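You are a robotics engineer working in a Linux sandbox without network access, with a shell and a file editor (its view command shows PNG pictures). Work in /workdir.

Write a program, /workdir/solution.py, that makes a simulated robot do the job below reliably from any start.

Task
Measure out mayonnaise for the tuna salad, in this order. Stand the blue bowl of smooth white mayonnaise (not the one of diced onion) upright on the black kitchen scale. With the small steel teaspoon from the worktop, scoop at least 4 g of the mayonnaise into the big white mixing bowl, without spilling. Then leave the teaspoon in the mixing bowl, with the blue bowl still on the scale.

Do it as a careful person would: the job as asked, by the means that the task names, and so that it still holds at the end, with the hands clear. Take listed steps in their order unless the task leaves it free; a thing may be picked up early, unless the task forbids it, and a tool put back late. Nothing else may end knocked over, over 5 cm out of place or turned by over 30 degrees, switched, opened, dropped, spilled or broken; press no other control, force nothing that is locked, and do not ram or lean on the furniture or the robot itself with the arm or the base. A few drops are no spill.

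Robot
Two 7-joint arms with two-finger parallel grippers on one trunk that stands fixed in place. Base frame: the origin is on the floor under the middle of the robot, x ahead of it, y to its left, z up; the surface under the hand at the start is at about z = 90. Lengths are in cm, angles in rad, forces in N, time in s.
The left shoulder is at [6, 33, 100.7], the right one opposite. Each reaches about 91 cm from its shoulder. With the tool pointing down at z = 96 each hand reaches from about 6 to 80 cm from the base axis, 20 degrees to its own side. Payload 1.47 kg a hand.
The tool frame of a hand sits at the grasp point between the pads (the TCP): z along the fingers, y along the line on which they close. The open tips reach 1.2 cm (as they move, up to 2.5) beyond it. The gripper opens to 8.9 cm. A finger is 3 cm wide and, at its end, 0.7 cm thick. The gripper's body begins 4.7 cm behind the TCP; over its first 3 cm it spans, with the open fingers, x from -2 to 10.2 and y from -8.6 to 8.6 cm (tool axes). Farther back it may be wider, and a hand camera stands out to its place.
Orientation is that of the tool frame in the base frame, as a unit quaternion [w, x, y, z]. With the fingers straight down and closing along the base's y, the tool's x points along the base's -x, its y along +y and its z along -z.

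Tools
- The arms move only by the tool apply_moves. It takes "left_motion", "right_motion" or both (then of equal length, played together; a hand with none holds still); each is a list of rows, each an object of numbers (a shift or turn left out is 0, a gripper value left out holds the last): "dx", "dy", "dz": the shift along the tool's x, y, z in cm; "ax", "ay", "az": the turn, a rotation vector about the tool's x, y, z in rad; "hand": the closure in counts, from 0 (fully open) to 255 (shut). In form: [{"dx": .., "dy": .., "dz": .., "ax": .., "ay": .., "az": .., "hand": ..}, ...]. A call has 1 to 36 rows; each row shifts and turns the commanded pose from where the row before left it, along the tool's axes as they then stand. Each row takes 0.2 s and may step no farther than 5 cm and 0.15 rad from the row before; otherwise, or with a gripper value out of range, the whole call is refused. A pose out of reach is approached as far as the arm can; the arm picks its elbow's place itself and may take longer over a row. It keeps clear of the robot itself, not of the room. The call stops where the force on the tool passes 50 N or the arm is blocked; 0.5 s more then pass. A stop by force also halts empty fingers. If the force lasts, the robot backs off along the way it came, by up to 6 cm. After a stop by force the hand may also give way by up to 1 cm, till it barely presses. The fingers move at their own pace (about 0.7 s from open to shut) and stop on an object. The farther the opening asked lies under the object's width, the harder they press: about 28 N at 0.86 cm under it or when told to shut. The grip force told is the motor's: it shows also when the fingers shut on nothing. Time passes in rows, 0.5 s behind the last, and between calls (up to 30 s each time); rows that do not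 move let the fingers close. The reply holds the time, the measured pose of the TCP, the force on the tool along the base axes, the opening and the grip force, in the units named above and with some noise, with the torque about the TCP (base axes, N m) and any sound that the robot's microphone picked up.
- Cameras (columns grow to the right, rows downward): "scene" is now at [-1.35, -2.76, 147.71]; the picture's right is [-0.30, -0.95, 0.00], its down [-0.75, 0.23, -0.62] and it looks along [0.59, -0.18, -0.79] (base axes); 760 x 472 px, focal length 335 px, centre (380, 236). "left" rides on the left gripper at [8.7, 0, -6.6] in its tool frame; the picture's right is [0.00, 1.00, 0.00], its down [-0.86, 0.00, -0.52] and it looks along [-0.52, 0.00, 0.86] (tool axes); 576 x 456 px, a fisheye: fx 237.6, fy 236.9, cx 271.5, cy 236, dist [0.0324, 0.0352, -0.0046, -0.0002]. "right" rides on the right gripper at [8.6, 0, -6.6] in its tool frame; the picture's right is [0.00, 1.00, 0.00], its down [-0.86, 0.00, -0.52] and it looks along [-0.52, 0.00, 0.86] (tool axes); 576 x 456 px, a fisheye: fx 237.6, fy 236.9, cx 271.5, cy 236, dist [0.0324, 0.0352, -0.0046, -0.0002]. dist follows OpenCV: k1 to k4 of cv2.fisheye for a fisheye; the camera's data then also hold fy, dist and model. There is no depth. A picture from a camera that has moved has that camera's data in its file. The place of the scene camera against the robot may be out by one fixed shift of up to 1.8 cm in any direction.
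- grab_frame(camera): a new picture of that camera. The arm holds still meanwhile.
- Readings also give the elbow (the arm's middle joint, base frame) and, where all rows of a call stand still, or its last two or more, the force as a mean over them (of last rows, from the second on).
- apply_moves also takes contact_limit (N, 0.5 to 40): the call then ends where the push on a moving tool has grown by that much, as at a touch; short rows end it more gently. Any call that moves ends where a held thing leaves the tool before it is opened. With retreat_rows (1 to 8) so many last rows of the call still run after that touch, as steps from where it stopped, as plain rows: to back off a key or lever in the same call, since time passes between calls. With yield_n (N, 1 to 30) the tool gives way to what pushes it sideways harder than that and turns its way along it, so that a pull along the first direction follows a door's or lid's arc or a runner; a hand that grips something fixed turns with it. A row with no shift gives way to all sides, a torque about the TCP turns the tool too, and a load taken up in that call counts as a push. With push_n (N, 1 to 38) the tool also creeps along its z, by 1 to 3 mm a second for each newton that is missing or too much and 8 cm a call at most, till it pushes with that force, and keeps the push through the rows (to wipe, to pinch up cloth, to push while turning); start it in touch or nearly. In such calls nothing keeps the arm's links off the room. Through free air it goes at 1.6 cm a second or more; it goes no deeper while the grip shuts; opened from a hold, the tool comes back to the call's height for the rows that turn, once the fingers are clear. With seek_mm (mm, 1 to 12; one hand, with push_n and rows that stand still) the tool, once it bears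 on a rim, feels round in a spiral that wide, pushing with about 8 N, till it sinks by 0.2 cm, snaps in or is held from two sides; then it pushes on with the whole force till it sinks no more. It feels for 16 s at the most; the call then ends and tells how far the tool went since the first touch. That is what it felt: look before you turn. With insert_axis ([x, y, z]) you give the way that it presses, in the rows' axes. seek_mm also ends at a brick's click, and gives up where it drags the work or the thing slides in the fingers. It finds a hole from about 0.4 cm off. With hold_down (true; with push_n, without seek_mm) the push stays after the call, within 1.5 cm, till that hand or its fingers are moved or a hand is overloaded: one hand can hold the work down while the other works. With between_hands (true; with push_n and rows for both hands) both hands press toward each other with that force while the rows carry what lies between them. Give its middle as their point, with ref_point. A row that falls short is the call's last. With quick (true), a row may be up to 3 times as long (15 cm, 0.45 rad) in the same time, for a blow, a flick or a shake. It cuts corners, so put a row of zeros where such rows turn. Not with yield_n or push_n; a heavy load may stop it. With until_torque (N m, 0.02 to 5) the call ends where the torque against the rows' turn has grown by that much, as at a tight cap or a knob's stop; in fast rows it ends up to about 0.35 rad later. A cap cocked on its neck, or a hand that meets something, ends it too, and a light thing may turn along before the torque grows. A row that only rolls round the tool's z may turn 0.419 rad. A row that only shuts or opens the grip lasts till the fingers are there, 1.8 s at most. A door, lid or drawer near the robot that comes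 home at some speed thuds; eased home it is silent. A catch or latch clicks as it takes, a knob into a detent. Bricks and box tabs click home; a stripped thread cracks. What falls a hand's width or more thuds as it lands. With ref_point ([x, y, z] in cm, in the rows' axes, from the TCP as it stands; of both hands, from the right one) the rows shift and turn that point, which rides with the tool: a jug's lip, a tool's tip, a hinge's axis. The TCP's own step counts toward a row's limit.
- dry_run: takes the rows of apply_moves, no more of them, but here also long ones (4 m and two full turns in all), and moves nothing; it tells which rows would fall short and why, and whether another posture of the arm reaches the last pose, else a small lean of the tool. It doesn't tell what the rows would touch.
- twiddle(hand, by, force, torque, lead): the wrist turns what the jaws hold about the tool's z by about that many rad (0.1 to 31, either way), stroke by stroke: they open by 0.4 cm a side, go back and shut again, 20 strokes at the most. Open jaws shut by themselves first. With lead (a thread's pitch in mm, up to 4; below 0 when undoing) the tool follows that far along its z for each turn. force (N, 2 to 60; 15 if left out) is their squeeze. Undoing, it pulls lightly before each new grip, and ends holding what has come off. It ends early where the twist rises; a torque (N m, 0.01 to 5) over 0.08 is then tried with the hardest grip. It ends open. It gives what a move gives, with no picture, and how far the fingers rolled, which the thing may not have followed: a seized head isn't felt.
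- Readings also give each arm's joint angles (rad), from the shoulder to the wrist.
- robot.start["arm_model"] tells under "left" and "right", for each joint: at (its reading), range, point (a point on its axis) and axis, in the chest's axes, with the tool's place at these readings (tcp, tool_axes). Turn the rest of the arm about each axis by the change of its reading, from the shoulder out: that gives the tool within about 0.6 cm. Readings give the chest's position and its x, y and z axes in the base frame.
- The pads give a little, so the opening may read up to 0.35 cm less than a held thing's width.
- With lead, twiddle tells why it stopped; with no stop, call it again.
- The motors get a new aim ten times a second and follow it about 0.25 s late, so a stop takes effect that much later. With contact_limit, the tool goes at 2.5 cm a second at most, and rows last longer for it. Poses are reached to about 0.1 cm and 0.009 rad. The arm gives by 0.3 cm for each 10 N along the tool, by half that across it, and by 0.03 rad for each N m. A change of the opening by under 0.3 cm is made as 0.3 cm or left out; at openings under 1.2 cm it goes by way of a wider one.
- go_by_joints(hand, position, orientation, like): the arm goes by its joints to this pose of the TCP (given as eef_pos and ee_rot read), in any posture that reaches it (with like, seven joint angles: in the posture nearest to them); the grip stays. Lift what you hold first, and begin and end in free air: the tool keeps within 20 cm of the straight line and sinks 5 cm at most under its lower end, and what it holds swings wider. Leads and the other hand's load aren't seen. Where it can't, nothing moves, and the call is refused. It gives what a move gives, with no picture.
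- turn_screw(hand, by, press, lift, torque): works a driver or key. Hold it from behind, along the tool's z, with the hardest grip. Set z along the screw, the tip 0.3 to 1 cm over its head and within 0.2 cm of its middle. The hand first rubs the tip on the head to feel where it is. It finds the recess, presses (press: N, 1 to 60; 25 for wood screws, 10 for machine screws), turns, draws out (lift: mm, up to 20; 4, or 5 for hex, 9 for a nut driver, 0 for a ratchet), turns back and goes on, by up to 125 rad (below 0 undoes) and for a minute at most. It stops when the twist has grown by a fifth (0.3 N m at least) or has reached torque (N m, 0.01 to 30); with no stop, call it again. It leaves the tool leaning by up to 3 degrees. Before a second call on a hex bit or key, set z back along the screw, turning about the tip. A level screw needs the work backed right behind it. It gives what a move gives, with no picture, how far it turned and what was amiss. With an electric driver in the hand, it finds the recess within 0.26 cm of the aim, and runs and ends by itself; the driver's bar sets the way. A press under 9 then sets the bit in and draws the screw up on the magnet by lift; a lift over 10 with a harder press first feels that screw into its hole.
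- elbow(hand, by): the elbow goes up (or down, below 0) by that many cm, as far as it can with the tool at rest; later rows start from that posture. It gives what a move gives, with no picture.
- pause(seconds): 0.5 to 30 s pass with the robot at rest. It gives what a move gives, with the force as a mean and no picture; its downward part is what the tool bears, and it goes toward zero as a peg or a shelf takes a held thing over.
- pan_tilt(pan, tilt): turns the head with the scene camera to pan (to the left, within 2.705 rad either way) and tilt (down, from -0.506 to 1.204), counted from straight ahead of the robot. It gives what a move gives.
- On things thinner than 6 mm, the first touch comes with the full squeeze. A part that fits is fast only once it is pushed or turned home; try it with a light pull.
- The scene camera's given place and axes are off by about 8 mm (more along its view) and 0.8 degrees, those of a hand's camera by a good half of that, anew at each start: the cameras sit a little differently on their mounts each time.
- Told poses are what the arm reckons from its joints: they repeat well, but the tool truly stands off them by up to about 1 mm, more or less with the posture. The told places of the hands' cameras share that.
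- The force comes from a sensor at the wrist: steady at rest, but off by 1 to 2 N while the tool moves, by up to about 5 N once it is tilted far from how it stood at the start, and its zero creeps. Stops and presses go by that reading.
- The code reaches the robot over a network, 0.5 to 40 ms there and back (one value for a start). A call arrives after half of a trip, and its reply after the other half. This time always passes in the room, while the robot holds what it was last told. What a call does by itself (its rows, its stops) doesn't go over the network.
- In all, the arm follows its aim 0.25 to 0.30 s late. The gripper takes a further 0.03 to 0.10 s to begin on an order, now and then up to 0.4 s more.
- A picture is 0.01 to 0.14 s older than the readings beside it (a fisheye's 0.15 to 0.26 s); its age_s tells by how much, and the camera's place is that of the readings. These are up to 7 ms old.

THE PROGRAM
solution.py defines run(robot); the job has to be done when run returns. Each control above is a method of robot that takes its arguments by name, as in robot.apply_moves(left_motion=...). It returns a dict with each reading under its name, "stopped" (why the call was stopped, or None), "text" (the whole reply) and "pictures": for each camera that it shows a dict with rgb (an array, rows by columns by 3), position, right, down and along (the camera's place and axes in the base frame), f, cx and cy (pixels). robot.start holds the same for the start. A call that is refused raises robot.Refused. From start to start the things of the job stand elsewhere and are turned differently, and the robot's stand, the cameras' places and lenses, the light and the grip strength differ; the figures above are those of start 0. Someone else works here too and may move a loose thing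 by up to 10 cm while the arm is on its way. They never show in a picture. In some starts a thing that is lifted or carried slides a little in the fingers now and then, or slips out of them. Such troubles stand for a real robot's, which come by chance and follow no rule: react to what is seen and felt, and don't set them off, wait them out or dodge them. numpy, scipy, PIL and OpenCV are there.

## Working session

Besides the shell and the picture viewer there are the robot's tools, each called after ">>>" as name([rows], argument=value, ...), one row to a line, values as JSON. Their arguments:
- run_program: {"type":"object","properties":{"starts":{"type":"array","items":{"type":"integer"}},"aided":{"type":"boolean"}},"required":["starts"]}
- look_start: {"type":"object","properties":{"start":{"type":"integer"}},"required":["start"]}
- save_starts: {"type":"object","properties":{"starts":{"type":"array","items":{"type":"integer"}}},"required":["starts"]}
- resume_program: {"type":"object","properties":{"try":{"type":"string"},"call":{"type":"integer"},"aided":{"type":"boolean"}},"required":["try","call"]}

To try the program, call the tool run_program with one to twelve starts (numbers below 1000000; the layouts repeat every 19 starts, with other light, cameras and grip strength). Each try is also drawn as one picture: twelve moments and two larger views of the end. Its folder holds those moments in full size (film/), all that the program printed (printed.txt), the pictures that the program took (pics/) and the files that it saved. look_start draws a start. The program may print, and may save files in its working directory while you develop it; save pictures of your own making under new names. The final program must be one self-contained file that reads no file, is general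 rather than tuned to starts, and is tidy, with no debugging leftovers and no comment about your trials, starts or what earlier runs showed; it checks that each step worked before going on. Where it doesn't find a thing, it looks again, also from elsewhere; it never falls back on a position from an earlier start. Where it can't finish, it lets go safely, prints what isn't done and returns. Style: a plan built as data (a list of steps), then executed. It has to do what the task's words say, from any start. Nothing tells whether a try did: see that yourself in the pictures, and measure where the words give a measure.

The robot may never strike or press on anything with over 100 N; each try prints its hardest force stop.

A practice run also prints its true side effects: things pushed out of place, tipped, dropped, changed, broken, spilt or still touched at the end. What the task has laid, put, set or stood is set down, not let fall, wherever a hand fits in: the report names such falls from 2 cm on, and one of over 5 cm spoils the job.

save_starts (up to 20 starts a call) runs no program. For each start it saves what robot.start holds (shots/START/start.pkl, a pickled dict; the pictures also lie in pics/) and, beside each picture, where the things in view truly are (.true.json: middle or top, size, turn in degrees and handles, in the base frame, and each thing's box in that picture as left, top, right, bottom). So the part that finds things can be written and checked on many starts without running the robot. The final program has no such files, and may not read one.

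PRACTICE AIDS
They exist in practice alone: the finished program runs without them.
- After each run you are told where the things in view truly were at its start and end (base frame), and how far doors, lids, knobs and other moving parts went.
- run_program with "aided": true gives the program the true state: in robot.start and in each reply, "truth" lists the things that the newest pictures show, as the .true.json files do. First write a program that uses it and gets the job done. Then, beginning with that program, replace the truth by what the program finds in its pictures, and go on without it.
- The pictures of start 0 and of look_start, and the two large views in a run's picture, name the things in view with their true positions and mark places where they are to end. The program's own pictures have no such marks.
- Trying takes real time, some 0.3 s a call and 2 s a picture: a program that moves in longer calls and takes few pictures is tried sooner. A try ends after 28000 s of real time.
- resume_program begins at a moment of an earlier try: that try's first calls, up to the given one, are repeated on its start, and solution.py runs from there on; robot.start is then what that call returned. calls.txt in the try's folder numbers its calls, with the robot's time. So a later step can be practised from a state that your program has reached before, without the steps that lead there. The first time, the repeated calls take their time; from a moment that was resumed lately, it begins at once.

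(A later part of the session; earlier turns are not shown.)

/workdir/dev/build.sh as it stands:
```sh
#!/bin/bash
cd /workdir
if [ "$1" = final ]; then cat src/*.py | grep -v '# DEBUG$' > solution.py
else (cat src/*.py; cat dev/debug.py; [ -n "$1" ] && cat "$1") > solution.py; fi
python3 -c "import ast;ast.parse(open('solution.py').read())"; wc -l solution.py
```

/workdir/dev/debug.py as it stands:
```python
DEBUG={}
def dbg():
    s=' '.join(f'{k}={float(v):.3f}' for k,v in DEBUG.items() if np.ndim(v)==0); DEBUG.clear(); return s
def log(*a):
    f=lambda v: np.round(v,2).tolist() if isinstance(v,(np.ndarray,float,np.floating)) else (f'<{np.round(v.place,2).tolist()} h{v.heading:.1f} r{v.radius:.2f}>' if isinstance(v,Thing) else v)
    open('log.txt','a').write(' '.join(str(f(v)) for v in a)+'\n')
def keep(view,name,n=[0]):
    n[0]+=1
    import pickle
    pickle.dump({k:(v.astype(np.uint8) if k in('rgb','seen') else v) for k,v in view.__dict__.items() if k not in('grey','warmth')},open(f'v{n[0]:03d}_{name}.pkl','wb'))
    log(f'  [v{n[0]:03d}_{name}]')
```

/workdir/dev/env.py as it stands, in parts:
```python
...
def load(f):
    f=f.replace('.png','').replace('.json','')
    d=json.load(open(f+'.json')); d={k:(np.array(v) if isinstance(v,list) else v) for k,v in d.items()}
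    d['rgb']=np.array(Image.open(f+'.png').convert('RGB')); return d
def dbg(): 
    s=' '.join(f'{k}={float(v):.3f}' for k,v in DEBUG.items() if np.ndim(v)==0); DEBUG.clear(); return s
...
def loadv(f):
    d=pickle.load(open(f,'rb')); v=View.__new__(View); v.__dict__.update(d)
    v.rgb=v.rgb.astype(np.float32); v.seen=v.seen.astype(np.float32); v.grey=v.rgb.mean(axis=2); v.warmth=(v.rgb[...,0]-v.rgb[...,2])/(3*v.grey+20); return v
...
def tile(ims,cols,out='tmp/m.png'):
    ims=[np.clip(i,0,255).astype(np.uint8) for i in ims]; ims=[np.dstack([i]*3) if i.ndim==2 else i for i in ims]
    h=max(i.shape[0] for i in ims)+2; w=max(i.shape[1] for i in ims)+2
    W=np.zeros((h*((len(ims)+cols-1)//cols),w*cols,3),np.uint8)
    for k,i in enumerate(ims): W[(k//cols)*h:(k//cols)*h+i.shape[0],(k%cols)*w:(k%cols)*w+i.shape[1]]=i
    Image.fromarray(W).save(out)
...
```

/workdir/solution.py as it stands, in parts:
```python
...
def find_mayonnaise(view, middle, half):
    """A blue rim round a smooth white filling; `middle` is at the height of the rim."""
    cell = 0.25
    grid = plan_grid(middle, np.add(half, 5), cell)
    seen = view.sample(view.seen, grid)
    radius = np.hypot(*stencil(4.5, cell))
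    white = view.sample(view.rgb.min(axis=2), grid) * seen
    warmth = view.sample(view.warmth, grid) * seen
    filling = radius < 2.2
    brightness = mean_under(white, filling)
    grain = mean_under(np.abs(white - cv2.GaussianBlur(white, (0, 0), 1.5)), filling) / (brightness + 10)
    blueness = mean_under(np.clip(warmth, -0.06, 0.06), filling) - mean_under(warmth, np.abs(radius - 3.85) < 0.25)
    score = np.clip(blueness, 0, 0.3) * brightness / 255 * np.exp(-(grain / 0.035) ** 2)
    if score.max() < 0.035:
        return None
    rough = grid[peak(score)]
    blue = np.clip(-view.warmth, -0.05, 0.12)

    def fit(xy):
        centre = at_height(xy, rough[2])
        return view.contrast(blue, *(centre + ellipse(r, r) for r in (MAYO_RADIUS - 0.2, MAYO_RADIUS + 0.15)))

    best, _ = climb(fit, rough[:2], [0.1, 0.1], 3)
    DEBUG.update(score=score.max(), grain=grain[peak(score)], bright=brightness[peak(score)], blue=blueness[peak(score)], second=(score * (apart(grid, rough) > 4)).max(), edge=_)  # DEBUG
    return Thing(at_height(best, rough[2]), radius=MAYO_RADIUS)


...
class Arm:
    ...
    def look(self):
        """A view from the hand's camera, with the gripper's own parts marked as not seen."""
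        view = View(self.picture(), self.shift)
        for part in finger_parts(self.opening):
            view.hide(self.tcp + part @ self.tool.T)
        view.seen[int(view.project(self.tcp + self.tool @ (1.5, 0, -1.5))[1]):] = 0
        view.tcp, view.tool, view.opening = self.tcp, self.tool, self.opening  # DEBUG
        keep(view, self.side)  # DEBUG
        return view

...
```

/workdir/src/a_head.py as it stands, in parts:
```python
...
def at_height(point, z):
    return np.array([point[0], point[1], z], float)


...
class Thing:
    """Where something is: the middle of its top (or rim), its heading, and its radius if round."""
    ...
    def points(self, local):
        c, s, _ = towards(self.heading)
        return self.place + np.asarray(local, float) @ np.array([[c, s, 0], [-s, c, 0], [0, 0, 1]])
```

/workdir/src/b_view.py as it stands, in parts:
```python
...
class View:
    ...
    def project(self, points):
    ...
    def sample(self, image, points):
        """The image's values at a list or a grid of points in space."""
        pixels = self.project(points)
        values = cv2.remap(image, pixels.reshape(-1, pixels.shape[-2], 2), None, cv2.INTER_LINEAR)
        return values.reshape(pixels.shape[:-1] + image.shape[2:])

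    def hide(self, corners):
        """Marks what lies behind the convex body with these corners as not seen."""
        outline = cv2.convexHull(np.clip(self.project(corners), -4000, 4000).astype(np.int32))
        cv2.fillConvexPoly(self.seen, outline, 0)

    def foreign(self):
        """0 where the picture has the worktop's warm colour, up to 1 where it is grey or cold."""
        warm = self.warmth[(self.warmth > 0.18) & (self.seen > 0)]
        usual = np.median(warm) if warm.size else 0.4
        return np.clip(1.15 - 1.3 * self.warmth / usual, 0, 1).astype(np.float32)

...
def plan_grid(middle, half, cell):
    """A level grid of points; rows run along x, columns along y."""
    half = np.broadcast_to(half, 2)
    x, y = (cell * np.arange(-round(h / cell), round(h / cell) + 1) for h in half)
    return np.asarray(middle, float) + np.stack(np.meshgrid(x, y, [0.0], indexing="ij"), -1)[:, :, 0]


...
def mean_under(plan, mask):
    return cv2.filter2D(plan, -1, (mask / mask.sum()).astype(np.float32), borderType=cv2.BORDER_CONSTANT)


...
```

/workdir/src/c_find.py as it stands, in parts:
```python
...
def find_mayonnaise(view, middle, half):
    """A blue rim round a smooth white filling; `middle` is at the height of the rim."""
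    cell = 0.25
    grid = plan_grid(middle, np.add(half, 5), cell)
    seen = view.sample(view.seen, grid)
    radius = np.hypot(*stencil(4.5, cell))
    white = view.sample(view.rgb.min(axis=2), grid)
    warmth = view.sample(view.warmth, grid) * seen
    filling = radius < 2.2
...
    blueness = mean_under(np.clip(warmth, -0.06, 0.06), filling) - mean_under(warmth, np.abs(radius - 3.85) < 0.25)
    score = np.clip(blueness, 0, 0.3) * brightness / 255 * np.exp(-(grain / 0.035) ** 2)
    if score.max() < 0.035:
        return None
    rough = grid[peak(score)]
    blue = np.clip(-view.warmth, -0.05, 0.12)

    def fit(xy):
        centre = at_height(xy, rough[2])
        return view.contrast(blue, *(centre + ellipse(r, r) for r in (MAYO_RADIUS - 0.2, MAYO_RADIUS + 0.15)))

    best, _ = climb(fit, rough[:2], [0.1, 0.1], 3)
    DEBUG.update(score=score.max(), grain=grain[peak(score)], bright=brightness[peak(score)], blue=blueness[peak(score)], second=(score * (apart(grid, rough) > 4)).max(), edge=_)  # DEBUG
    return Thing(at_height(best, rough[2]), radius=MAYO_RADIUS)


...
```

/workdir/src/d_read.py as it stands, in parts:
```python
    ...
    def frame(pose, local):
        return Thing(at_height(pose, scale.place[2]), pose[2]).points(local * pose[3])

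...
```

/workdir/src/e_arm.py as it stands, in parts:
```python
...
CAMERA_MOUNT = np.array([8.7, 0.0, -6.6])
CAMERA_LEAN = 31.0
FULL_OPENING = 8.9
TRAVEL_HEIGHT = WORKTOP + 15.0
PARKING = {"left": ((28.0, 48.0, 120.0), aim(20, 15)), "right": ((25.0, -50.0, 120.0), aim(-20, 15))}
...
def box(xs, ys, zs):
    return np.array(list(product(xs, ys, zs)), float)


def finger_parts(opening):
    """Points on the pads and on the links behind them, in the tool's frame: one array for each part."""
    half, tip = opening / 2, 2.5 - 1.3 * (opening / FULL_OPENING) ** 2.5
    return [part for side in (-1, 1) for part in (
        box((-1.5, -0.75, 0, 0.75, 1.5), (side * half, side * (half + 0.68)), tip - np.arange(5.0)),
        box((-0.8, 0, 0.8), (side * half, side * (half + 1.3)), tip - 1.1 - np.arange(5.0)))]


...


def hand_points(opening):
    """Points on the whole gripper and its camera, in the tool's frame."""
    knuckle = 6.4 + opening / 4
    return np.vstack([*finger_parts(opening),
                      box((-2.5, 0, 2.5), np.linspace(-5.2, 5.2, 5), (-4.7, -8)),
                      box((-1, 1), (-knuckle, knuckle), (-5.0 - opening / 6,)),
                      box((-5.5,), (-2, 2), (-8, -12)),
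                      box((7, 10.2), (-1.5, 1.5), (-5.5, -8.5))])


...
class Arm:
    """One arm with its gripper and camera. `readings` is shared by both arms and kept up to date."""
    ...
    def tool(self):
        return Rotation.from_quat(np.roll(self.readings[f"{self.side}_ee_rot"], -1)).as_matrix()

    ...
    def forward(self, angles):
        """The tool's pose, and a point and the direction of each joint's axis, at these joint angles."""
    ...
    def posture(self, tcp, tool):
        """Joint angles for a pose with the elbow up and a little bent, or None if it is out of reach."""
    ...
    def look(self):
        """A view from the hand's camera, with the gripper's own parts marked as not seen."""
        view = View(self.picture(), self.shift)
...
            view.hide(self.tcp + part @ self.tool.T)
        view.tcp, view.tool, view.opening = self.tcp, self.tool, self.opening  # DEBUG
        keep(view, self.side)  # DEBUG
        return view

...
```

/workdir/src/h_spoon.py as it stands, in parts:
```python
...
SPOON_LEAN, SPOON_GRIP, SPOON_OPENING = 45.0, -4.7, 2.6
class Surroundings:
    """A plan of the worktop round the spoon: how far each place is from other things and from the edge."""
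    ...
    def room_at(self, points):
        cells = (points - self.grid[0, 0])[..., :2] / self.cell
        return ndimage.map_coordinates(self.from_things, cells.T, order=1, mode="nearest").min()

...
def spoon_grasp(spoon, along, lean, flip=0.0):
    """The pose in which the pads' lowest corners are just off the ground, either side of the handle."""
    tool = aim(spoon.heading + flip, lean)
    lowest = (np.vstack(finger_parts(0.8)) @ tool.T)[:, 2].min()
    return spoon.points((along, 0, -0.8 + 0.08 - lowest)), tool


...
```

View /workdir/tmp/m.png

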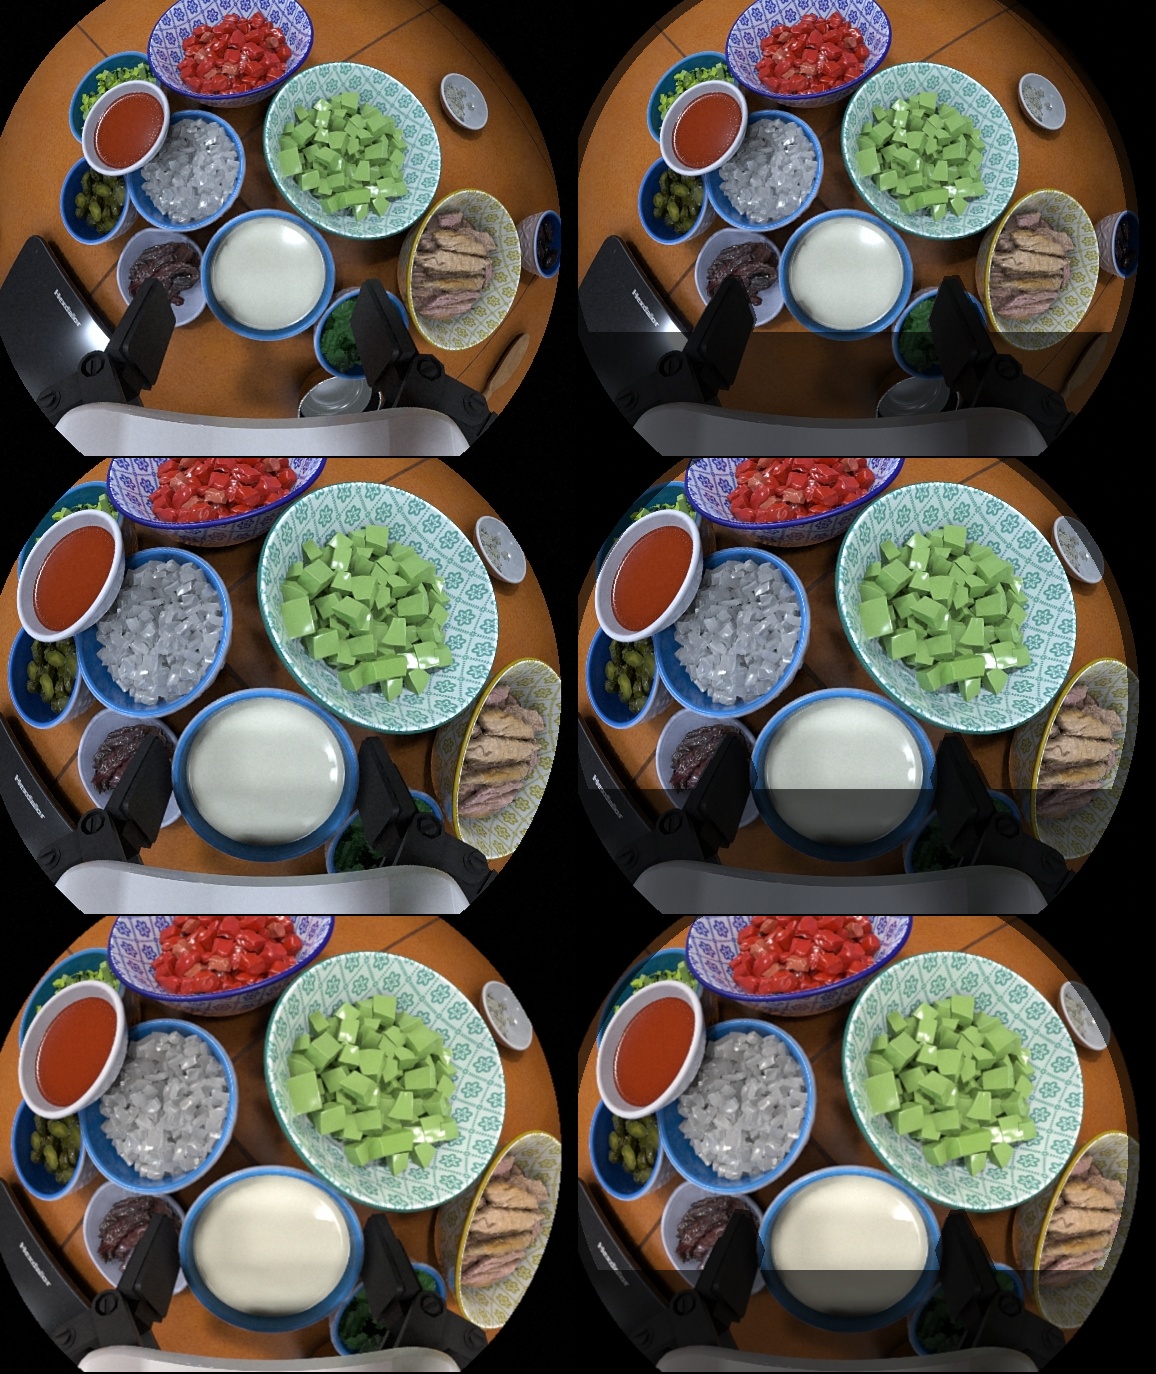

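```bash
cd /workdir && python3 - <<'E'
import re
p='src/e_arm.py'; s=open(p).read()
s=s.replace('''        for part in finger_parts(self.opening):
            view.hide(self.tcp + part @ self.tool.T)
        view.seen[int(view.project(self.tcp + self.tool @ (1.5, 0, -1.5))[1]):] = 0
''','''        for part in finger_parts(self.opening) + palm_parts(self.opening):
            view.hide(self.tcp + part @ self.tool.T)
''')
s=s.replace('''def hand_points(opening):''','''def palm_parts(opening):
    """The gripper's body and the two linkages that carry the fingers, in the tool's frame."""
    half, back = opening / 2, -1.3 * (opening / FULL_OPENING) ** 2.5
    return [box((-3, 0, 3.9), np.linspace(-5.6, 5.6, 9), (-4.7, -7.5))] + [
        np.vstack([box((-1.4, 1.4), (side * half, side * (half + 2.6)), (back - 0.4, back - 3.0)),
                   box((-1.4, 1.4), (side * half, side * (half / 2 + 6.6)), (back - 3.0, -7.0))]) for side in (-1, 1)]


def hand_points(opening):''')
open(p,'w').write(s)
p='src/c_find.py'; s=open(p).read()
s=s.replace('''    white = view.sample(view.rgb.min(axis=2), grid) * seen
    warmth = view.sample(view.warmth, grid) * seen
    filling = radius < 2.2
    brightness = mean_under(white, filling)
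    grain = mean_under(np.abs(white - cv2.GaussianBlur(white, (0, 0), 1.5)), filling) / (brightness + 10)
''','''    white = view.sample(view.rgb.min(axis=2), grid)
    warmth = view.sample(view.warmth, grid) * seen
    filling = radius < 2.2
    brightness = mean_under(white * seen, filling)
    grain = mean_under(np.abs(white - cv2.GaussianBlur(white, (0, 0), 1.5)) * seen, filling) / (brightness + 10)
''')
open(p,'w').write(s)
E
cat >> dev/env.py <<'E'
def remask(v):
    v.seen[:]=1; rows, columns = np.indices(v.grey.shape)
    v.seen[np.hypot(columns - v.centre[0], rows - v.centre[1]) > 1.17 * v.focal[0]] = 0
    for part in finger_parts(v.opening)+palm_parts(v.opening): v.hide(v.tcp+part@v.tool.T)
    return v
E
ls runs/007_start11/*.pkl
cat > tmp/a.py <<'E'
exec(open('dev/env.py').read())
ims=[]
for f in ('runs/008_start11/v006_right.pkl','runs/008_start11/v007_right.pkl','runs/008_start0/v007_right.pkl',sorted(glob.glob('runs/007_start11/*left.pkl'))[0]):
    v=remask(loadv(f)); im=v.rgb.copy(); im[...,0]+=(1-v.seen)*90; ims.append(im)
    print(find_mayonnaise(v,at_height(v.tcp,94.7),2.0),dbg())
tile(ims,2)
E
python3 tmp/a.py
```

```text
runs/007_start11/v001_left.pkl
runs/007_start11/v002_left.pkl
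runs/007_start11/v003_left.pkl
runs/007_start11/v004_left.pkl
runs/007_start11/v005_left.pkl
runs/007_start11/v006_left.pkl
runs/007_start11/v007_left.pkl
runs/007_start11/v008_left.pkl
runs/007_start11/v009_left.pkl
runs/007_start11/v010_left.pkl
runs/007_start11/v011_left.pkl
runs/007_start11/v012_left.pkl
runs/007_start11/v013_left.pkl
runs/007_start11/v014_left.pkl
runs/007_start11/v015_left.pkl
runs/007_start11/v016_left.pkl
runs/007_start11/v017_left.pkl
runs/007_start11/v018_left.pkl
runs/007_start11/v019_left.pkl
runs/007_start11/v020_left.pkl
runs/007_start11/v021_left.pkl
runs/007_start11/v022_left.pkl
Thing(place=array([69.31 , -3.395, 94.7  ]), heading=0.0, radius=4.15) score=0.141 grain=0.009 bright=197.313 blue=0.194 second=0.002 edge=0.130
Thing(place=array([69.13, -3.5 , 94.7 ]), heading=0.0, radius=4.15) score=0.058 grain=0.011 bright=145.109 blue=0.112 second=0.000 edge=0.133
Thing(place=array([69.315, -8.55 , 94.7  ]), heading=0.0, radius=4.15) score=0.084 grain=0.015 bright=185.803 blue=0.138 second=0.000 edge=0.124
None 
```

View /workdir/tmp/m.png

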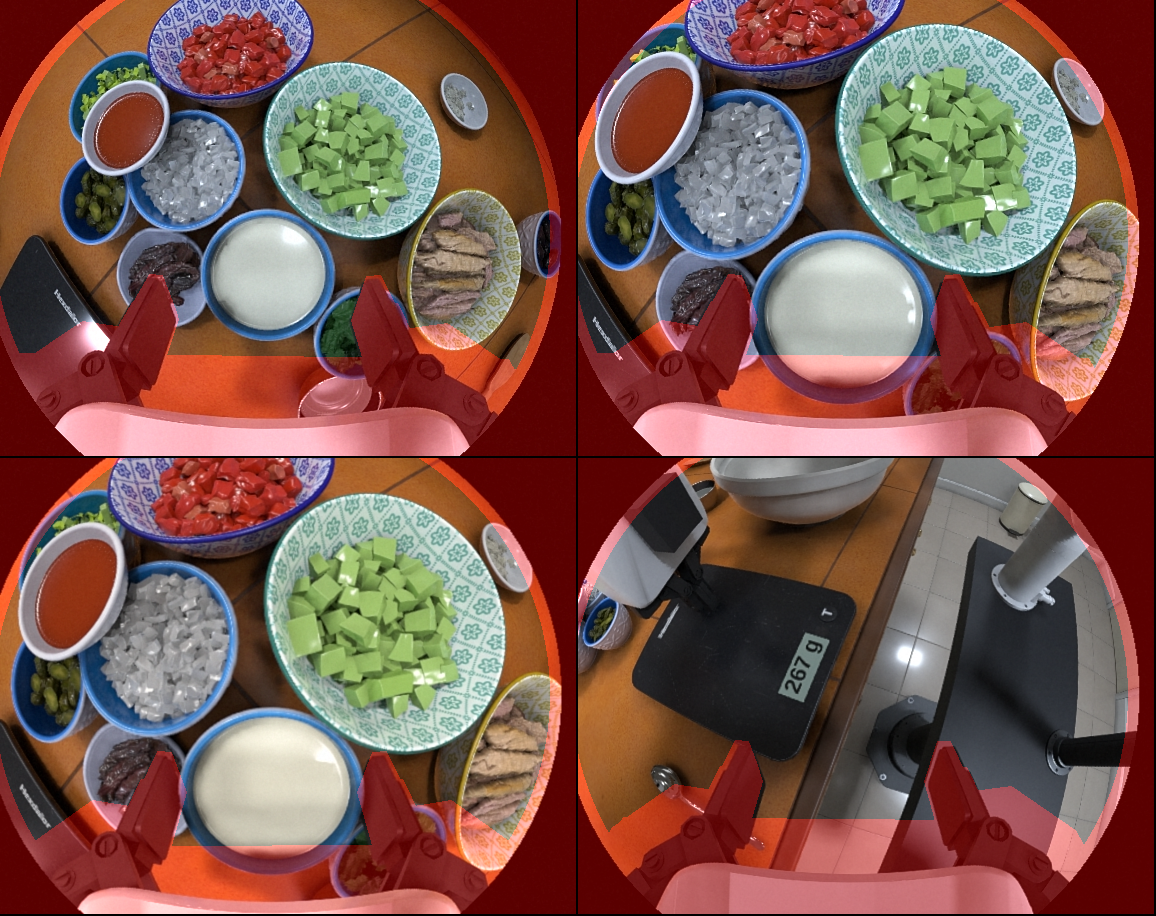

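```bash
cd /workdir && python3 - <<'E'
import re
p='src/e_arm.py'; s=open(p).read()
a=s.index('def palm_parts'); b=s.index('def hand_points')
s=s[:a]+'''def linkage_parts(opening):
    """Corners of the two linkages that carry the fingers, in the tool's frame."""
    half, back = opening / 2, -1.3 * (opening / FULL_OPENING) ** 2.5
    return [np.vstack([box((-1.2, 1.2), (side * half, side * (half + 2.4)), (back - 1.4, back - 3.5)),
                       box((-1.2, 1.2), (side * (half / 2 + 6.2),), (back - 3.8, -7.0))]) for side in (-1, 1)]


'''+s[b:]
s=s.replace('''palm_parts(self.opening):
            view.hide(self.tcp + part @ self.tool.T)
''','''linkage_parts(self.opening):
            view.hide(self.tcp + part @ self.tool.T)
        view.seen[int(view.project(self.tcp + self.tool @ PALM_EDGE)[1]):] = 0
''')
s=s.replace('CAMERA_LEAN = 31.0\n','CAMERA_LEAN = 31.0\nPALM_EDGE = np.array([3.8, 0.0, -4.7])\n')
open(p,'w').write(s)
p='dev/env.py'; s=open(p).read()
s=s.replace('''palm_parts(v.opening): v.hide(v.tcp+part@v.tool.T)
''','''linkage_parts(v.opening): v.hide(v.tcp+part@v.tool.T)
    v.seen[int(v.project(v.tcp + v.tool @ PALM_EDGE)[1]):] = 0
''')
open(p,'w').write(s)
E
python3 tmp/a.py; python3 -c "
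from PIL import Image
i=Image.open('/workdir/tmp/m.png'); i.resize((i.width*2//3,i.height*2//3)).save('/workdir/tmp/m.png')"
```

```text
Thing(place=array([69.31 , -3.395, 94.7  ]), heading=0.0, radius=4.15) score=0.141 grain=0.009 bright=197.313 blue=0.194 second=0.001 edge=0.130
Thing(place=array([69.38 , -3.575, 94.7  ]), heading=0.0, radius=4.15) score=0.093 grain=0.014 bright=184.046 blue=0.153 second=0.001 edge=0.096
Thing(place=array([69.415, -8.325, 94.7  ]), heading=0.0, radius=4.15) score=0.106 grain=0.015 bright=185.803 blue=0.174 second=0.001 edge=0.094
None 
```

View /workdir/tmp/m.png

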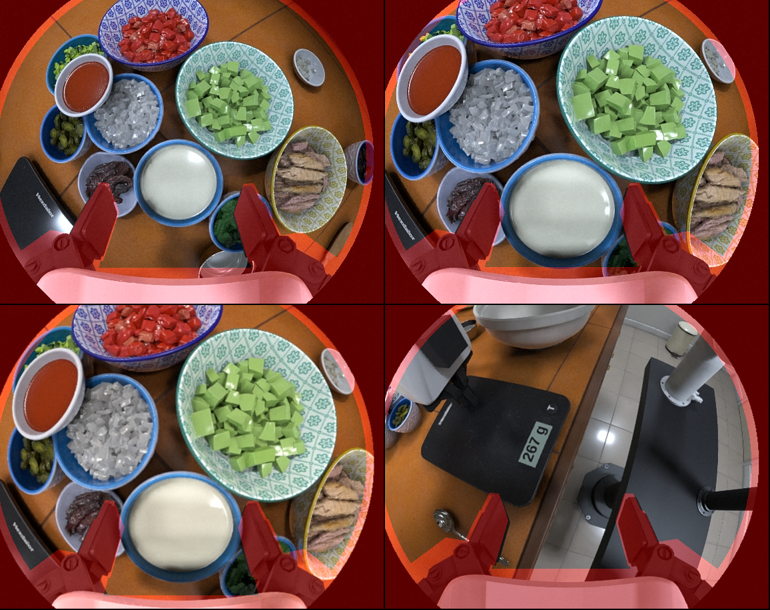

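```bash
cd /workdir && dev/build.sh
```

```text
1154 solution.py
```

>>> run_program(starts=[11])

```text
start 11: the program ran to its end; ended at 142 s after 118 calls; force stops 0; side effects: none; picture: runs/009_start11/film.png
truly, at the start (base frame, cm): mayonnaise bowl middle [69.4, -3.5, 92.3], turned -90.0 degrees; kitchen scale pan top [45.8, 6.0, 91.8], turned -90.0 degrees; teaspoon middle [40.2, 22.0, 90.7], turned -7.0 degrees; mixing bowl middle [46.0, -18.0, 95.0], turned -90.0 degrees; kitchen scale middle [44.0, 6.0, 90.9], turned -90.0 degrees; kitchen scale tare button middle [35.4, 0.5, 91.9], slid to -0.0 (shut 0.0, open 0.2); gherkin piece middle [62.9, 9.1, 92.9], turned -108.0 degrees; gherkin bowl middle [63.5, 9.3, 92.0], turned -90.0 degrees; gherkin piece middle [64.5, 8.1, 92.6], turned -119.0 degrees; anchovy fillet middle [61.5, 0.9, 91.2], turned -91.0 degrees; anchovy fillet middle [62.4, 2.6, 91.4], turned -90.0 degrees; anchovy dish middle [62.9, 1.5, 91.1], turned -90.0 degrees; anchovy fillet middle [62.9, 0.9, 91.2], turned -93.0 degrees; anchovy fillet middle [63.4, 2.8, 91.1], turned -90.0 degrees; anchovy fillet middle [63.3, 1.8, 91.3], turned -88.0 degrees; chilli sauce dish middle [69.2, 9.4, 95.7], turned -90.0 degrees
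truly, at the end (base frame, cm): mayonnaise bowl middle [45.2, 6.3, 94.1], turned -89.0 degrees; kitchen scale pan top [45.8, 6.0, 91.8], turned -90.0 degrees; teaspoon middle [40.2, 22.0, 90.7], turned -7.0 degrees; mixing bowl middle [46.0, -18.0, 95.0], turned -90.0 degrees; kitchen scale middle [44.0, 6.0, 90.9], turned -90.0 degrees; kitchen scale tare button middle [35.4, 0.5, 91.9], slid to -0.0 (shut 0.0, open 0.2); gherkin bowl middle [63.5, 9.3, 92.0], turned -90.0 degrees; anchovy fillet middle [62.4, 2.6, 91.4], turned -90.0 degrees; anchovy fillet middle [63.4, 2.8, 91.1], turned -90.0 degrees; anchovy fillet middle [63.7, 3.3, 91.0], turned -86.0 degrees; celery bowl middle [69.6, 14.3, 92.3], turned -90.0 degrees; anchovy fillet middle [63.3, 1.8, 91.3], turned -88.0 degrees; anchovy dish middle [62.9, 1.5, 91.1], turned -90.0 degrees; anchovy fillet middle [62.9, 0.9, 91.2], turned -93.0 degrees; chilli sauce dish middle [69.2, 9.4, 95.7], turned -90.0 degrees; anchovy fillet middle [63.4, 0.6, 91.4], turned -90.0 degrees
truly, parts that move: kitchen scale tare button slides from 0 (shut) to 2 (open) mm: -0 at the start, -0 to -0 on the way, -0 at the end
scoop the mayonnaise into the mixing bowl: the teaspoon is no longer where it was
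scoop the mayonnaise into the mixing bowl: the teaspoon is no longer where it was
scoop the mayonnaise into the mixing bowl: the teaspoon is no longer where it was
scoop the mayonnaise into the mixing bowl: the teaspoon is no longer where it was
scoop the mayonnaise into the mixing bowl: the teaspoon is no longer where it was
scoop the mayonnaise into the mixing bowl: the teaspoon is no longer where it was
Not done: scoop the mayonnaise into the mixing bowl; leave the teaspoon in the mixing bowl
```

```bash
cd /workdir && sed -n 48,110p runs/009_start11/log.txt | cut -c1-230
```

```text
spot blue bowl <[69.3, -3.37, 94.7] h0.0 r4.15> score=0.147 grain=0.009 bright=196.200 blue=0.203 second=0.002 edge=0.132
37.2 right apply_moves [69.35, -3.26, 94.45] F [-0.2, -0.1, -0.2] w 8.87 q [-2.11, -0.68, 2.29, 1.55, 1.03, 0.82, -1.03] el [20.0, -17.0, 121.0]  
38.2 right pause [69.36, -3.29, 94.47] F [0.1, -0.3, -0.2] w 8.87 q [-2.1, -0.68, 2.29, 1.55, 1.03, 0.82, -1.03] el [20.0, -17.0, 121.0]  
  [v007_right]
spot blue bowl <[69.4, -3.55, 94.7] h0.0 r4.15> score=0.102 grain=0.014 bright=186.089 blue=0.163 second=0.001 edge=0.097
39.2 right apply_moves [69.38, -3.33, 94.55] F [-0.9, -1.5, 1.8] w 8.24 q [-2.1, -0.68, 2.28, 1.55, 1.03, 0.82, -1.03] el [20.0, -17.0, 121.0]  
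40.8 right apply_moves [68.91, -3.79, 96.97] F [-0.3, -0.1, -2.4] w 8.24 q [-2.08, -0.64, 2.24, 1.55, 0.99, 0.86, -0.99] el [19.0, -17.0, 122.0]  
way [[-0.5, -0.5, 2.5], [-2.1, -1.5, 2.5], [-3.7, -2.5, 2.5], [-5.3, -3.5, 2.5], [-6.8, -4.6, 2.5], [-9.7, -2.2, 2.5], [-12.6, 0.2, 2.5], [-15.5, 2.6, 2.5], [-18.3, 5.0, 2.5], [-21.2, 7.3, 2.5], [-24.1, 9.7, 2.5]]
46.4 right apply_moves [45.34, 6.32, 97.1] F [-0.1, -0.2, -2.3] w 8.24 q [-0.78, -0.12, 1.55, 2.24, 0.34, 0.4, -0.29] el [7.0, -27.0, 130.0]  
47.4 right pause [45.37, 6.31, 97.12] F [-0.2, 0.2, -2.4] w 8.24 q [-0.78, -0.12, 1.55, 2.24, 0.34, 0.4, -0.29] el [7.0, -27.0, 130.0]  
  [v008_right]
spot scale <[43.55, 5.95, 91.8] h-0.4 r0.00> score=0.599 edge=1.510
49.3 right apply_moves [45.35, 6.34, 96.38] F [-0.3, -0.1, -2.2] w 8.24 q [-0.88, -0.12, 1.66, 2.25, 0.34, 0.38, -0.29] el [8.0, -27.0, 130.0] stopped in row 6 (right hand): the force on the tool changed by as much as was asked; t
50.3 right apply_moves [45.36, 6.35, 96.4] F [-0.4, 0.1, -0.3] w 8.87 q [-0.88, -0.12, 1.66, 2.25, 0.34, 0.38, -0.29] el [8.0, -27.0, 130.0]  
51.8 right apply_moves [43.72, 4.48, 101.7] F [-0.3, 0.1, -0.1] w 8.87 q [-0.36, -0.31, 1.08, 2.23, 0.56, 0.59, -0.44] el [2.0, -26.0, 129.0]  
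52.8 right apply_moves [43.61, 4.5, 104.96] F [-0.1, -0.2, -0.1] w 8.87 q [-0.34, -0.35, 1.02, 2.17, 0.56, 0.7, -0.44] el [0.0, -26.0, 129.0]  
53.8 right apply_moves [41.28, 3.55, 105.63] F [-0.5, 0.0, 0.0] w 8.87 q [-0.18, -0.49, 0.9, 2.3, 0.71, 0.62, -0.51] el [-4.0, -27.0, 128.0]  
54.8 right pause [41.25, 3.55, 105.62] F [-0.3, -0.1, -0.2] w 8.87 q [-0.18, -0.49, 0.9, 2.3, 0.71, 0.62, -0.51] el [-4.0, -27.0, 128.0]  
  [v009_right]
spot scale <[43.55, 6.2, 91.8] h0.4 r0.00> score=0.641 edge=1.263
spot blue bowl <[44.95, 6.36, 96.5] h0.0 r4.15> score=0.147 grain=0.008 bright=169.089 blue=0.233 second=0.000 edge=0.066
weight 212 best3=0.976 gap3=0.282
56.3 right apply_moves [41.28, 3.5, 112.99] F [-0.2, -0.2, -0.1] w 8.87 q [-0.2, -0.52, 0.81, 2.13, 0.63, 0.83, -0.44] el [-5.0, -27.0, 128.0]  
58.8 right go_by_joints [25.07, -50.03, 119.97] F [-0.1, 0.1, 0.0] w 8.87 q [-0.81, -0.83, -0.02, 2.09, 0.11, 1.64, -0.46] el [-6.0, -20.0, 124.0]  
59.6 left apply_moves [28.01, 48.0, 120.02] F [0.4, -0.3, -0.2] w 8.87 q [-0.69, -0.81, 0.01, 2.09, 0.09, 1.61, -0.32] el [-8.0, 22.0, 125.0]  
62.0 left apply_moves [37.8, 23.16, 105.56] F [0.7, 0.1, -0.5] w 8.87 q [-0.23, -1.11, 0.4, 2.75, 0.63, 0.91, -0.48] el [-17.0, 26.0, 118.0]  
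63.0 left pause [37.8, 23.17, 105.59] F [0.8, 0.0, -0.5] w 8.87 q [-0.23, -1.11, 0.4, 2.75, 0.63, 0.91, -0.48] el [-17.0, 26.0, 118.0]  
  [v010_left]
spot teaspoon <[40.18, 21.96, 90.8] h-6.8 r0.00> score=0.384 second=0.241
turn spoon (-1.5, 0, 0) <[44.68, 24.46, 90.8] h-32.4 r0.00>
65.3 left apply_moves [37.79, 23.07, 105.61] F [0.7, 0.2, -0.7] w 2.61 q [-0.23, -1.11, 0.41, 2.75, 0.63, 0.91, -0.48] el [-17.0, 26.0, 118.0]  
67.5 left apply_moves [38.71, 22.12, 96.06] F [-0.2, 0.0, 0.3] w 2.61 q [-0.48, -0.56, 0.7, 2.45, 0.38, 1.17, -0.14] el [-3.0, 24.0, 128.0]  
68.5 left pause [38.7, 22.14, 96.09] F [-0.1, 0.1, 0.3] w 2.61 q [-0.48, -0.56, 0.7, 2.45, 0.38, 1.17, -0.14] el [-3.0, 24.0, 128.0]  
  [v011_left]
spot teaspoon <[30.74, 28.04, 90.8] h-92.2 r0.00> score=0.183 second=0.148
TROUBLE the teaspoon is no longer where it was
70.4 left apply_moves [38.7, 22.14, 96.09] F [-0.1, 0.2, 0.4] w 8.84 q [-0.48, -0.56, 0.7, 2.45, 0.38, 1.17, -0.14] el [-3.0, 24.0, 128.0]  
71.8 left apply_moves [38.69, 22.18, 104.95] F [0.1, -0.2, 0.1] w 8.84 q [-0.49, -0.59, 0.61, 2.23, 0.33, 1.42, -0.13] el [-4.0, 24.0, 127.0]  
73.5 left apply_moves [27.45, 28.65, 105.62] F [0.6, -0.5, -0.3] w 8.84 q [-0.25, -1.64, 0.16, 2.89, 0.41, 1.32, -0.4] el [-23.0, 25.0, 104.0]  
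74.5 left pause [27.46, 28.65, 105.66] F [0.8, -0.4, -0.3] w 8.84 q [-0.25, -1.63, 0.17, 2.88, 0.41, 1.32, -0.4] el [-22.0, 25.0, 104.0]  
  [v012_left]
spot teaspoon <[40.21, 22.0, 90.8] h-7.5 r0.00> score=0.460 second=0.071
76.9 left apply_moves [37.04, 22.98, 105.58] F [0.6, -0.3, -0.2] w 8.84 q [-0.2, -1.13, 0.38, 2.76, 0.61, 0.93, -0.47] el [-18.0, 26.0, 118.0]  
77.9 left pause [37.02, 23.01, 105.57] F [0.6, -0.2, -0.3] w 8.84 q [-0.2, -1.14, 0.38, 2.76, 0.62, 0.93, -0.47] el [-18.0, 26.0, 117.0]  
  [v013_left]
spot teaspoon <[40.2, 21.94, 90.8] h-6.8 r0.00> score=0.330 second=0.266
turn spoon (-1.5, 0, 0) <[44.2, 24.44, 90.8] h-32.6 r0.00>
80.0 left apply_moves [37.03, 23.01, 105.57] F [0.6, -0.2, -0.3] w 2.64 q [-0.2, -1.14, 0.38, 2.76, 0.62, 0.93, -0.47] el [-18.0, 26.0, 117.0]  
82.1 left apply_moves [38.7, 22.23, 96.09] F [0.3, -0.4, 0.0] w 2.64 q [-0.48, -0.56, 0.71, 2.45, 0.38, 1.17, -0.14] el [-3.0, 24.0, 128.0]  
83.1 left pause [38.69, 22.25, 96.13] F [0.3, -0.4, -0.1] w 2.64 q [-0.48, -0.56, 0.71, 2.45, 0.38, 1.17, -0.14] el [-3.0, 24.0, 128.0]  
  [v014_left]
spot teaspoon <[30.99, 27.19, 90.8] h-90.0 r0.00> score=0.175 second=0.142
TROUBLE the teaspoon is no longer where it was
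84.9 left apply_moves [38.69, 22.25, 96.12] F [0.3, -0.4, -0.1] w 8.87 q [-0.48, -0.56, 0.71, 2.45, 0.38, 1.17, -0.13] el [-3.0, 24.0, 128.0]  
86.2 left apply_moves [38.67, 22.26, 104.98] F [0.3, -0.3, 0.0] w 8.87 q [-0.5, -0.6, 0.62, 2.23, 0.33, 1.43, -0.13] el [-4.0, 24.0, 127.0]  
88.1 left apply_moves [27.79, 27.98, 105.56] F [0.7, -0.1, -0.5] w 8.87 q [-0.23, -1.62, 0.17, 2.89, 0.43, 1.31, -0.42] el [-22.0, 25.0, 104.0]  
89.2 left pause [27.8, 27.98, 105.58] F [0.7, 0.1, -0.6] w 8.87 q [-0.23, -1.62, 0.17, 2.89, 0.43, 1.31, -0.42] el [-22.0, 25.0, 104.0]  
  [v015_left]
spot teaspoon <[40.25, 21.98, 90.8] h-7.5 r0.00> score=0.474 second=0.116
91.4 left apply_moves [37.04, 23.0, 105.58] F [0.6, -0.5, -0.1] w 8.87 q [-0.21, -1.14, 0.39, 2.76, 0.62, 0.93, -0.48] el [-18.0, 26.0, 117.0]  
92.4 left pause [37.05, 23.0, 105.55] F [0.7, -0.4, -0.2] w 8.87 q [-0.21, -1.14, 0.39, 2.76, 0.62, 0.93, -0.48] el [-18.0, 26.0, 117.0]  
  [v016_left]
spot teaspoon <[40.16, 21.98, 90.8] h-6.8 r0.00> score=0.337 second=0.252
```

```bash
cd /workdir && cat > dev/show.py <<'E'
# show.py rundir cols scale n1 n2 ... [m]  -> tmp/m.png ; m = tint mask
import sys
args=sys.argv[1:]
exec(open('/workdir/dev/env.py').read())
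d,cols,sc=args[0],int(args[1]),float(args[2]); m='m' in args
ims=[]
for n in args[3:]:
    if n=='m': continue
    f=glob.glob(f'/workdir/runs/{d}/v{int(n):03d}_*.pkl')[0]; v=loadv(f); im=v.rgb.copy()
    if m: im[...,0]+=(1-v.seen)*70
    im=np.clip(cv2.resize(im,None,fx=sc,fy=sc,interpolation=cv2.INTER_AREA if sc<1 else cv2.INTER_CUBIC),0,255).astype(np.uint8)
    cv2.putText(im,n,(3,15),0,0.5,(0,255,0),1); ims.append(im)
tile(ims,cols)
E
python3 dev/show.py 009_start11 2 1 10 11 12 8 m
```

```text
(no output)
```

View /workdir/tmp/m.png

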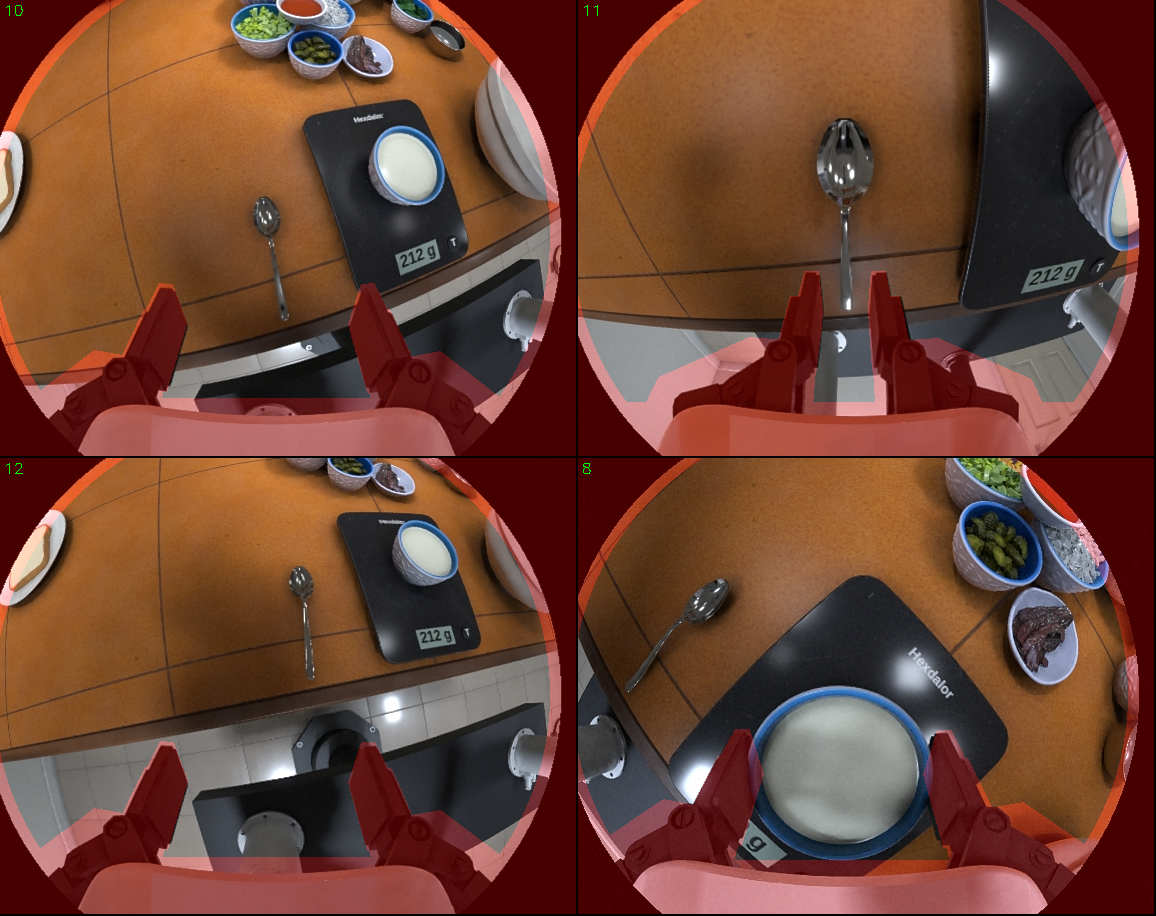

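```bash
cd /workdir && cat >> dev/env.py <<'E'
class FakeRobot:
    class Refused(Exception): pass
    def __init__(s,start): s.start=pickle.load(open(f'/workdir/shots/{start}/start.pkl','rb'))
def fake_arm(side,start=11):
    r=FakeRobot(start); return Arm(r,dict(r.start),side)
E
cat > tmp/a.py <<'E'
exec(open('dev/env.py').read())
arm=fake_arm('left')
v=loadv('runs/009_start11/v010_left.pkl'); sp=Thing(np.array([40.18,21.96,90.8]),-6.8)
S=Surroundings(v,sp)
print(S.room_at(sp.points([(-4, 0, 0), (-7, 0, 0)])),S.room_at(sp.points([(-11, 0, 0), (-15, 0, 0)])),arm.posture(*spoon_grasp(sp,SPOON_GRIP,SPOON_LEAN)), arm.limits.round(2).tolist())
ims=[]
for n in (10,11,12):
    v=loadv(f'runs/009_start11/v{n:03d}_left.pkl'); g=plan_grid(sp.place,16,0.1)
    ims+= [v.sample(v.rgb,g),255*v.sample(v.foreign(),g)*v.sample(v.seen,g)]
ims+=[cv2.resize(S.from_things*15,(321,321)),cv2.resize(S.from_anything*15,(321,321))]
tile(ims,4)
E
python3 tmp/a.py
```

```text
8.487527828440541 11.306081637117227 None [[-3.05, 3.05], [-2.02, 2.06], [-3.05, 3.05], [-0.05, 3.16], [-3.05, 3.05], [-1.66, 3.11], [-3.05, 3.05]]
```

View /workdir/tmp/m.png

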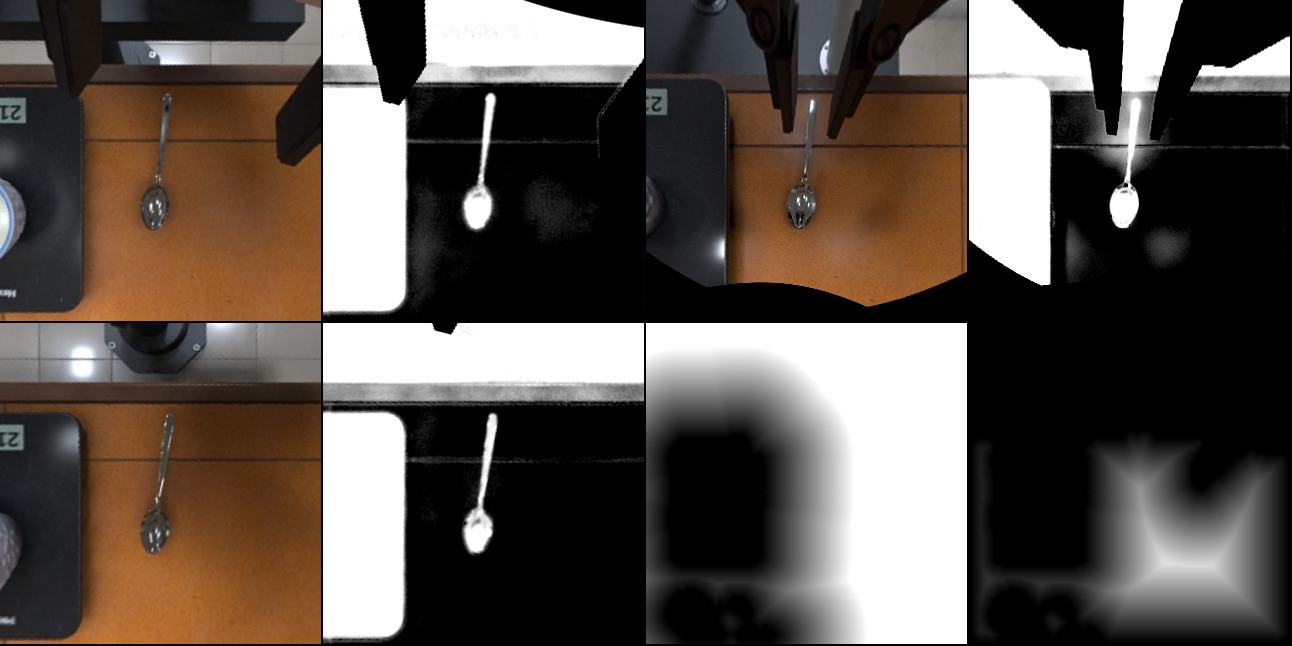

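```bash
cd /workdir && grep -n "left" runs/004_start11/printed.txt | head -12 | cut -c1-260; cat > tmp/a.py <<'E'
exec(open('dev/env.py').read())
arm=fake_arm('left')
sp=Thing(np.array([40.18,21.96,90.8]),-6.8)
tcp,tool=spoon_grasp(sp,SPOON_GRIP,SPOON_LEAN)
print(tcp)
for free in (0,1):
    angles = np.array([0.4, 0.2, 0.0, 1.8, 0.0, 1.3, 0.0])
    for i in range(80):
        now, now_tool, points, axes = arm.forward(angles)
        miss = np.r_[(tcp - now) / 30, Rotation.from_matrix(tool @ now_tool.T).as_rotvec()]
        if np.linalg.norm(miss) < 1e-3: break
        jacobian = np.vstack([np.cross(axes, now - points).T / 30, axes.T])
        jacobian[:, 2] *= free
        change = jacobian.T @ np.linalg.solve(jacobian @ jacobian.T + 1e-3 * np.eye(6), miss)
        angles = angles + change * min(1.0, 0.4 / np.abs(change).max())
        angles[:6] = np.clip(angles[:6], *arm.limits[:6].T)
    print(free,i,angles.round(2),np.linalg.norm(miss),points.round(0).tolist())
E
python3 tmp/a.py
```

```text
13:go left [35.54 22.57 95.95] err [-0.08 -0.01  0.  ] 0.41 F [0.0, -0.3, -0.3] w 2.29 t 27.1
15:go left [35.54 22.57 92.95] err [ 0.07  0.03 -0.06] 0.33 F [0.6, 0.0, -0.7] w 2.29 t 29.1
17:go left [ 35.54  22.57 100.95] err [-0.01 -0.03  0.1 ] 0.37 F [0.6, -0.2, -0.4] w 0.84 t 32.5
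20:path left [ 42.6    9.91 108.73] err [0.09 0.06 0.08] 0.54 F [0.4, -0.2, 0.0] w 0.84 t 34.9
21:path left [ 42.8    9.68 103.83] err [-0.05 -0.02 -0.1 ] 0.24 F [-0.6, -0.5, 0.2] w 0.84 t 37.3
22:path left [ 41.59  11.11 101.3 ] err [0.04 0.06 0.07] 0.2 F [0.0, 0.1, 0.1] w 0.84 t 39.5
23:path left [ 40.2   12.77 100.95] err [-0.02 -0.07 -0.06] 0.2 F [0.8, 0.1, -0.5] w 0.84 t 41.9
26:path left [ 39.95 -10.79 105.45] err [-0.04  0.04  0.08] 0.35 F [0.8, 0.5, 0.2] w 0.84 t 50.0
27:path left [ 41.47 -12.6  107.52] err [-0.01 -0.04  0.01] 0.27 F [-0.2, 0.4, -0.5] w 0.84 t 51.4
28:path left [ 43.26 -14.74 108.27] err [-0.04  0.06 -0.01] 0.14 F [0.0, -0.8, -0.1] w 0.84 t 55.2
29:path left [ 45.38 -17.26 107.94] err [-2.08  2.43  0.19] 18.6 F [0.0, 0.2, -0.4] w 0.84 t 58.5
30:path left [ 47.57 -19.88 106.42] err [-4.28  5.05  1.83] 38.6 F [0.0, 0.1, -0.8] w 0.84 t 61.9
[35.51306211 22.51649865 92.90620034]
0 79 [ 0.33 -1.12  0.    3.16 -0.58  0.28  0.71] 0.21986774935185155 [[6.0, 33.0, 101.0], [6.0, 33.0, 101.0], [-19.0, 42.0, 113.0], [-17.0, 41.0, 118.0], [15.0, 30.0, 110.0], [15.0, 30.0, 110.0], [26.0, 23.0, 108.0]]
1 79 [ 0.32 -1.14  0.06  3.16 -0.47  0.27  0.65] 0.24105264421863662 [[6.0, 33.0, 101.0], [6.0, 33.0, 101.0], [-19.0, 41.0, 113.0], [-17.0, 40.0, 118.0], [15.0, 29.0, 110.0], [15.0, 29.0, 110.0], [26.0, 23.0, 109.0]]
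```

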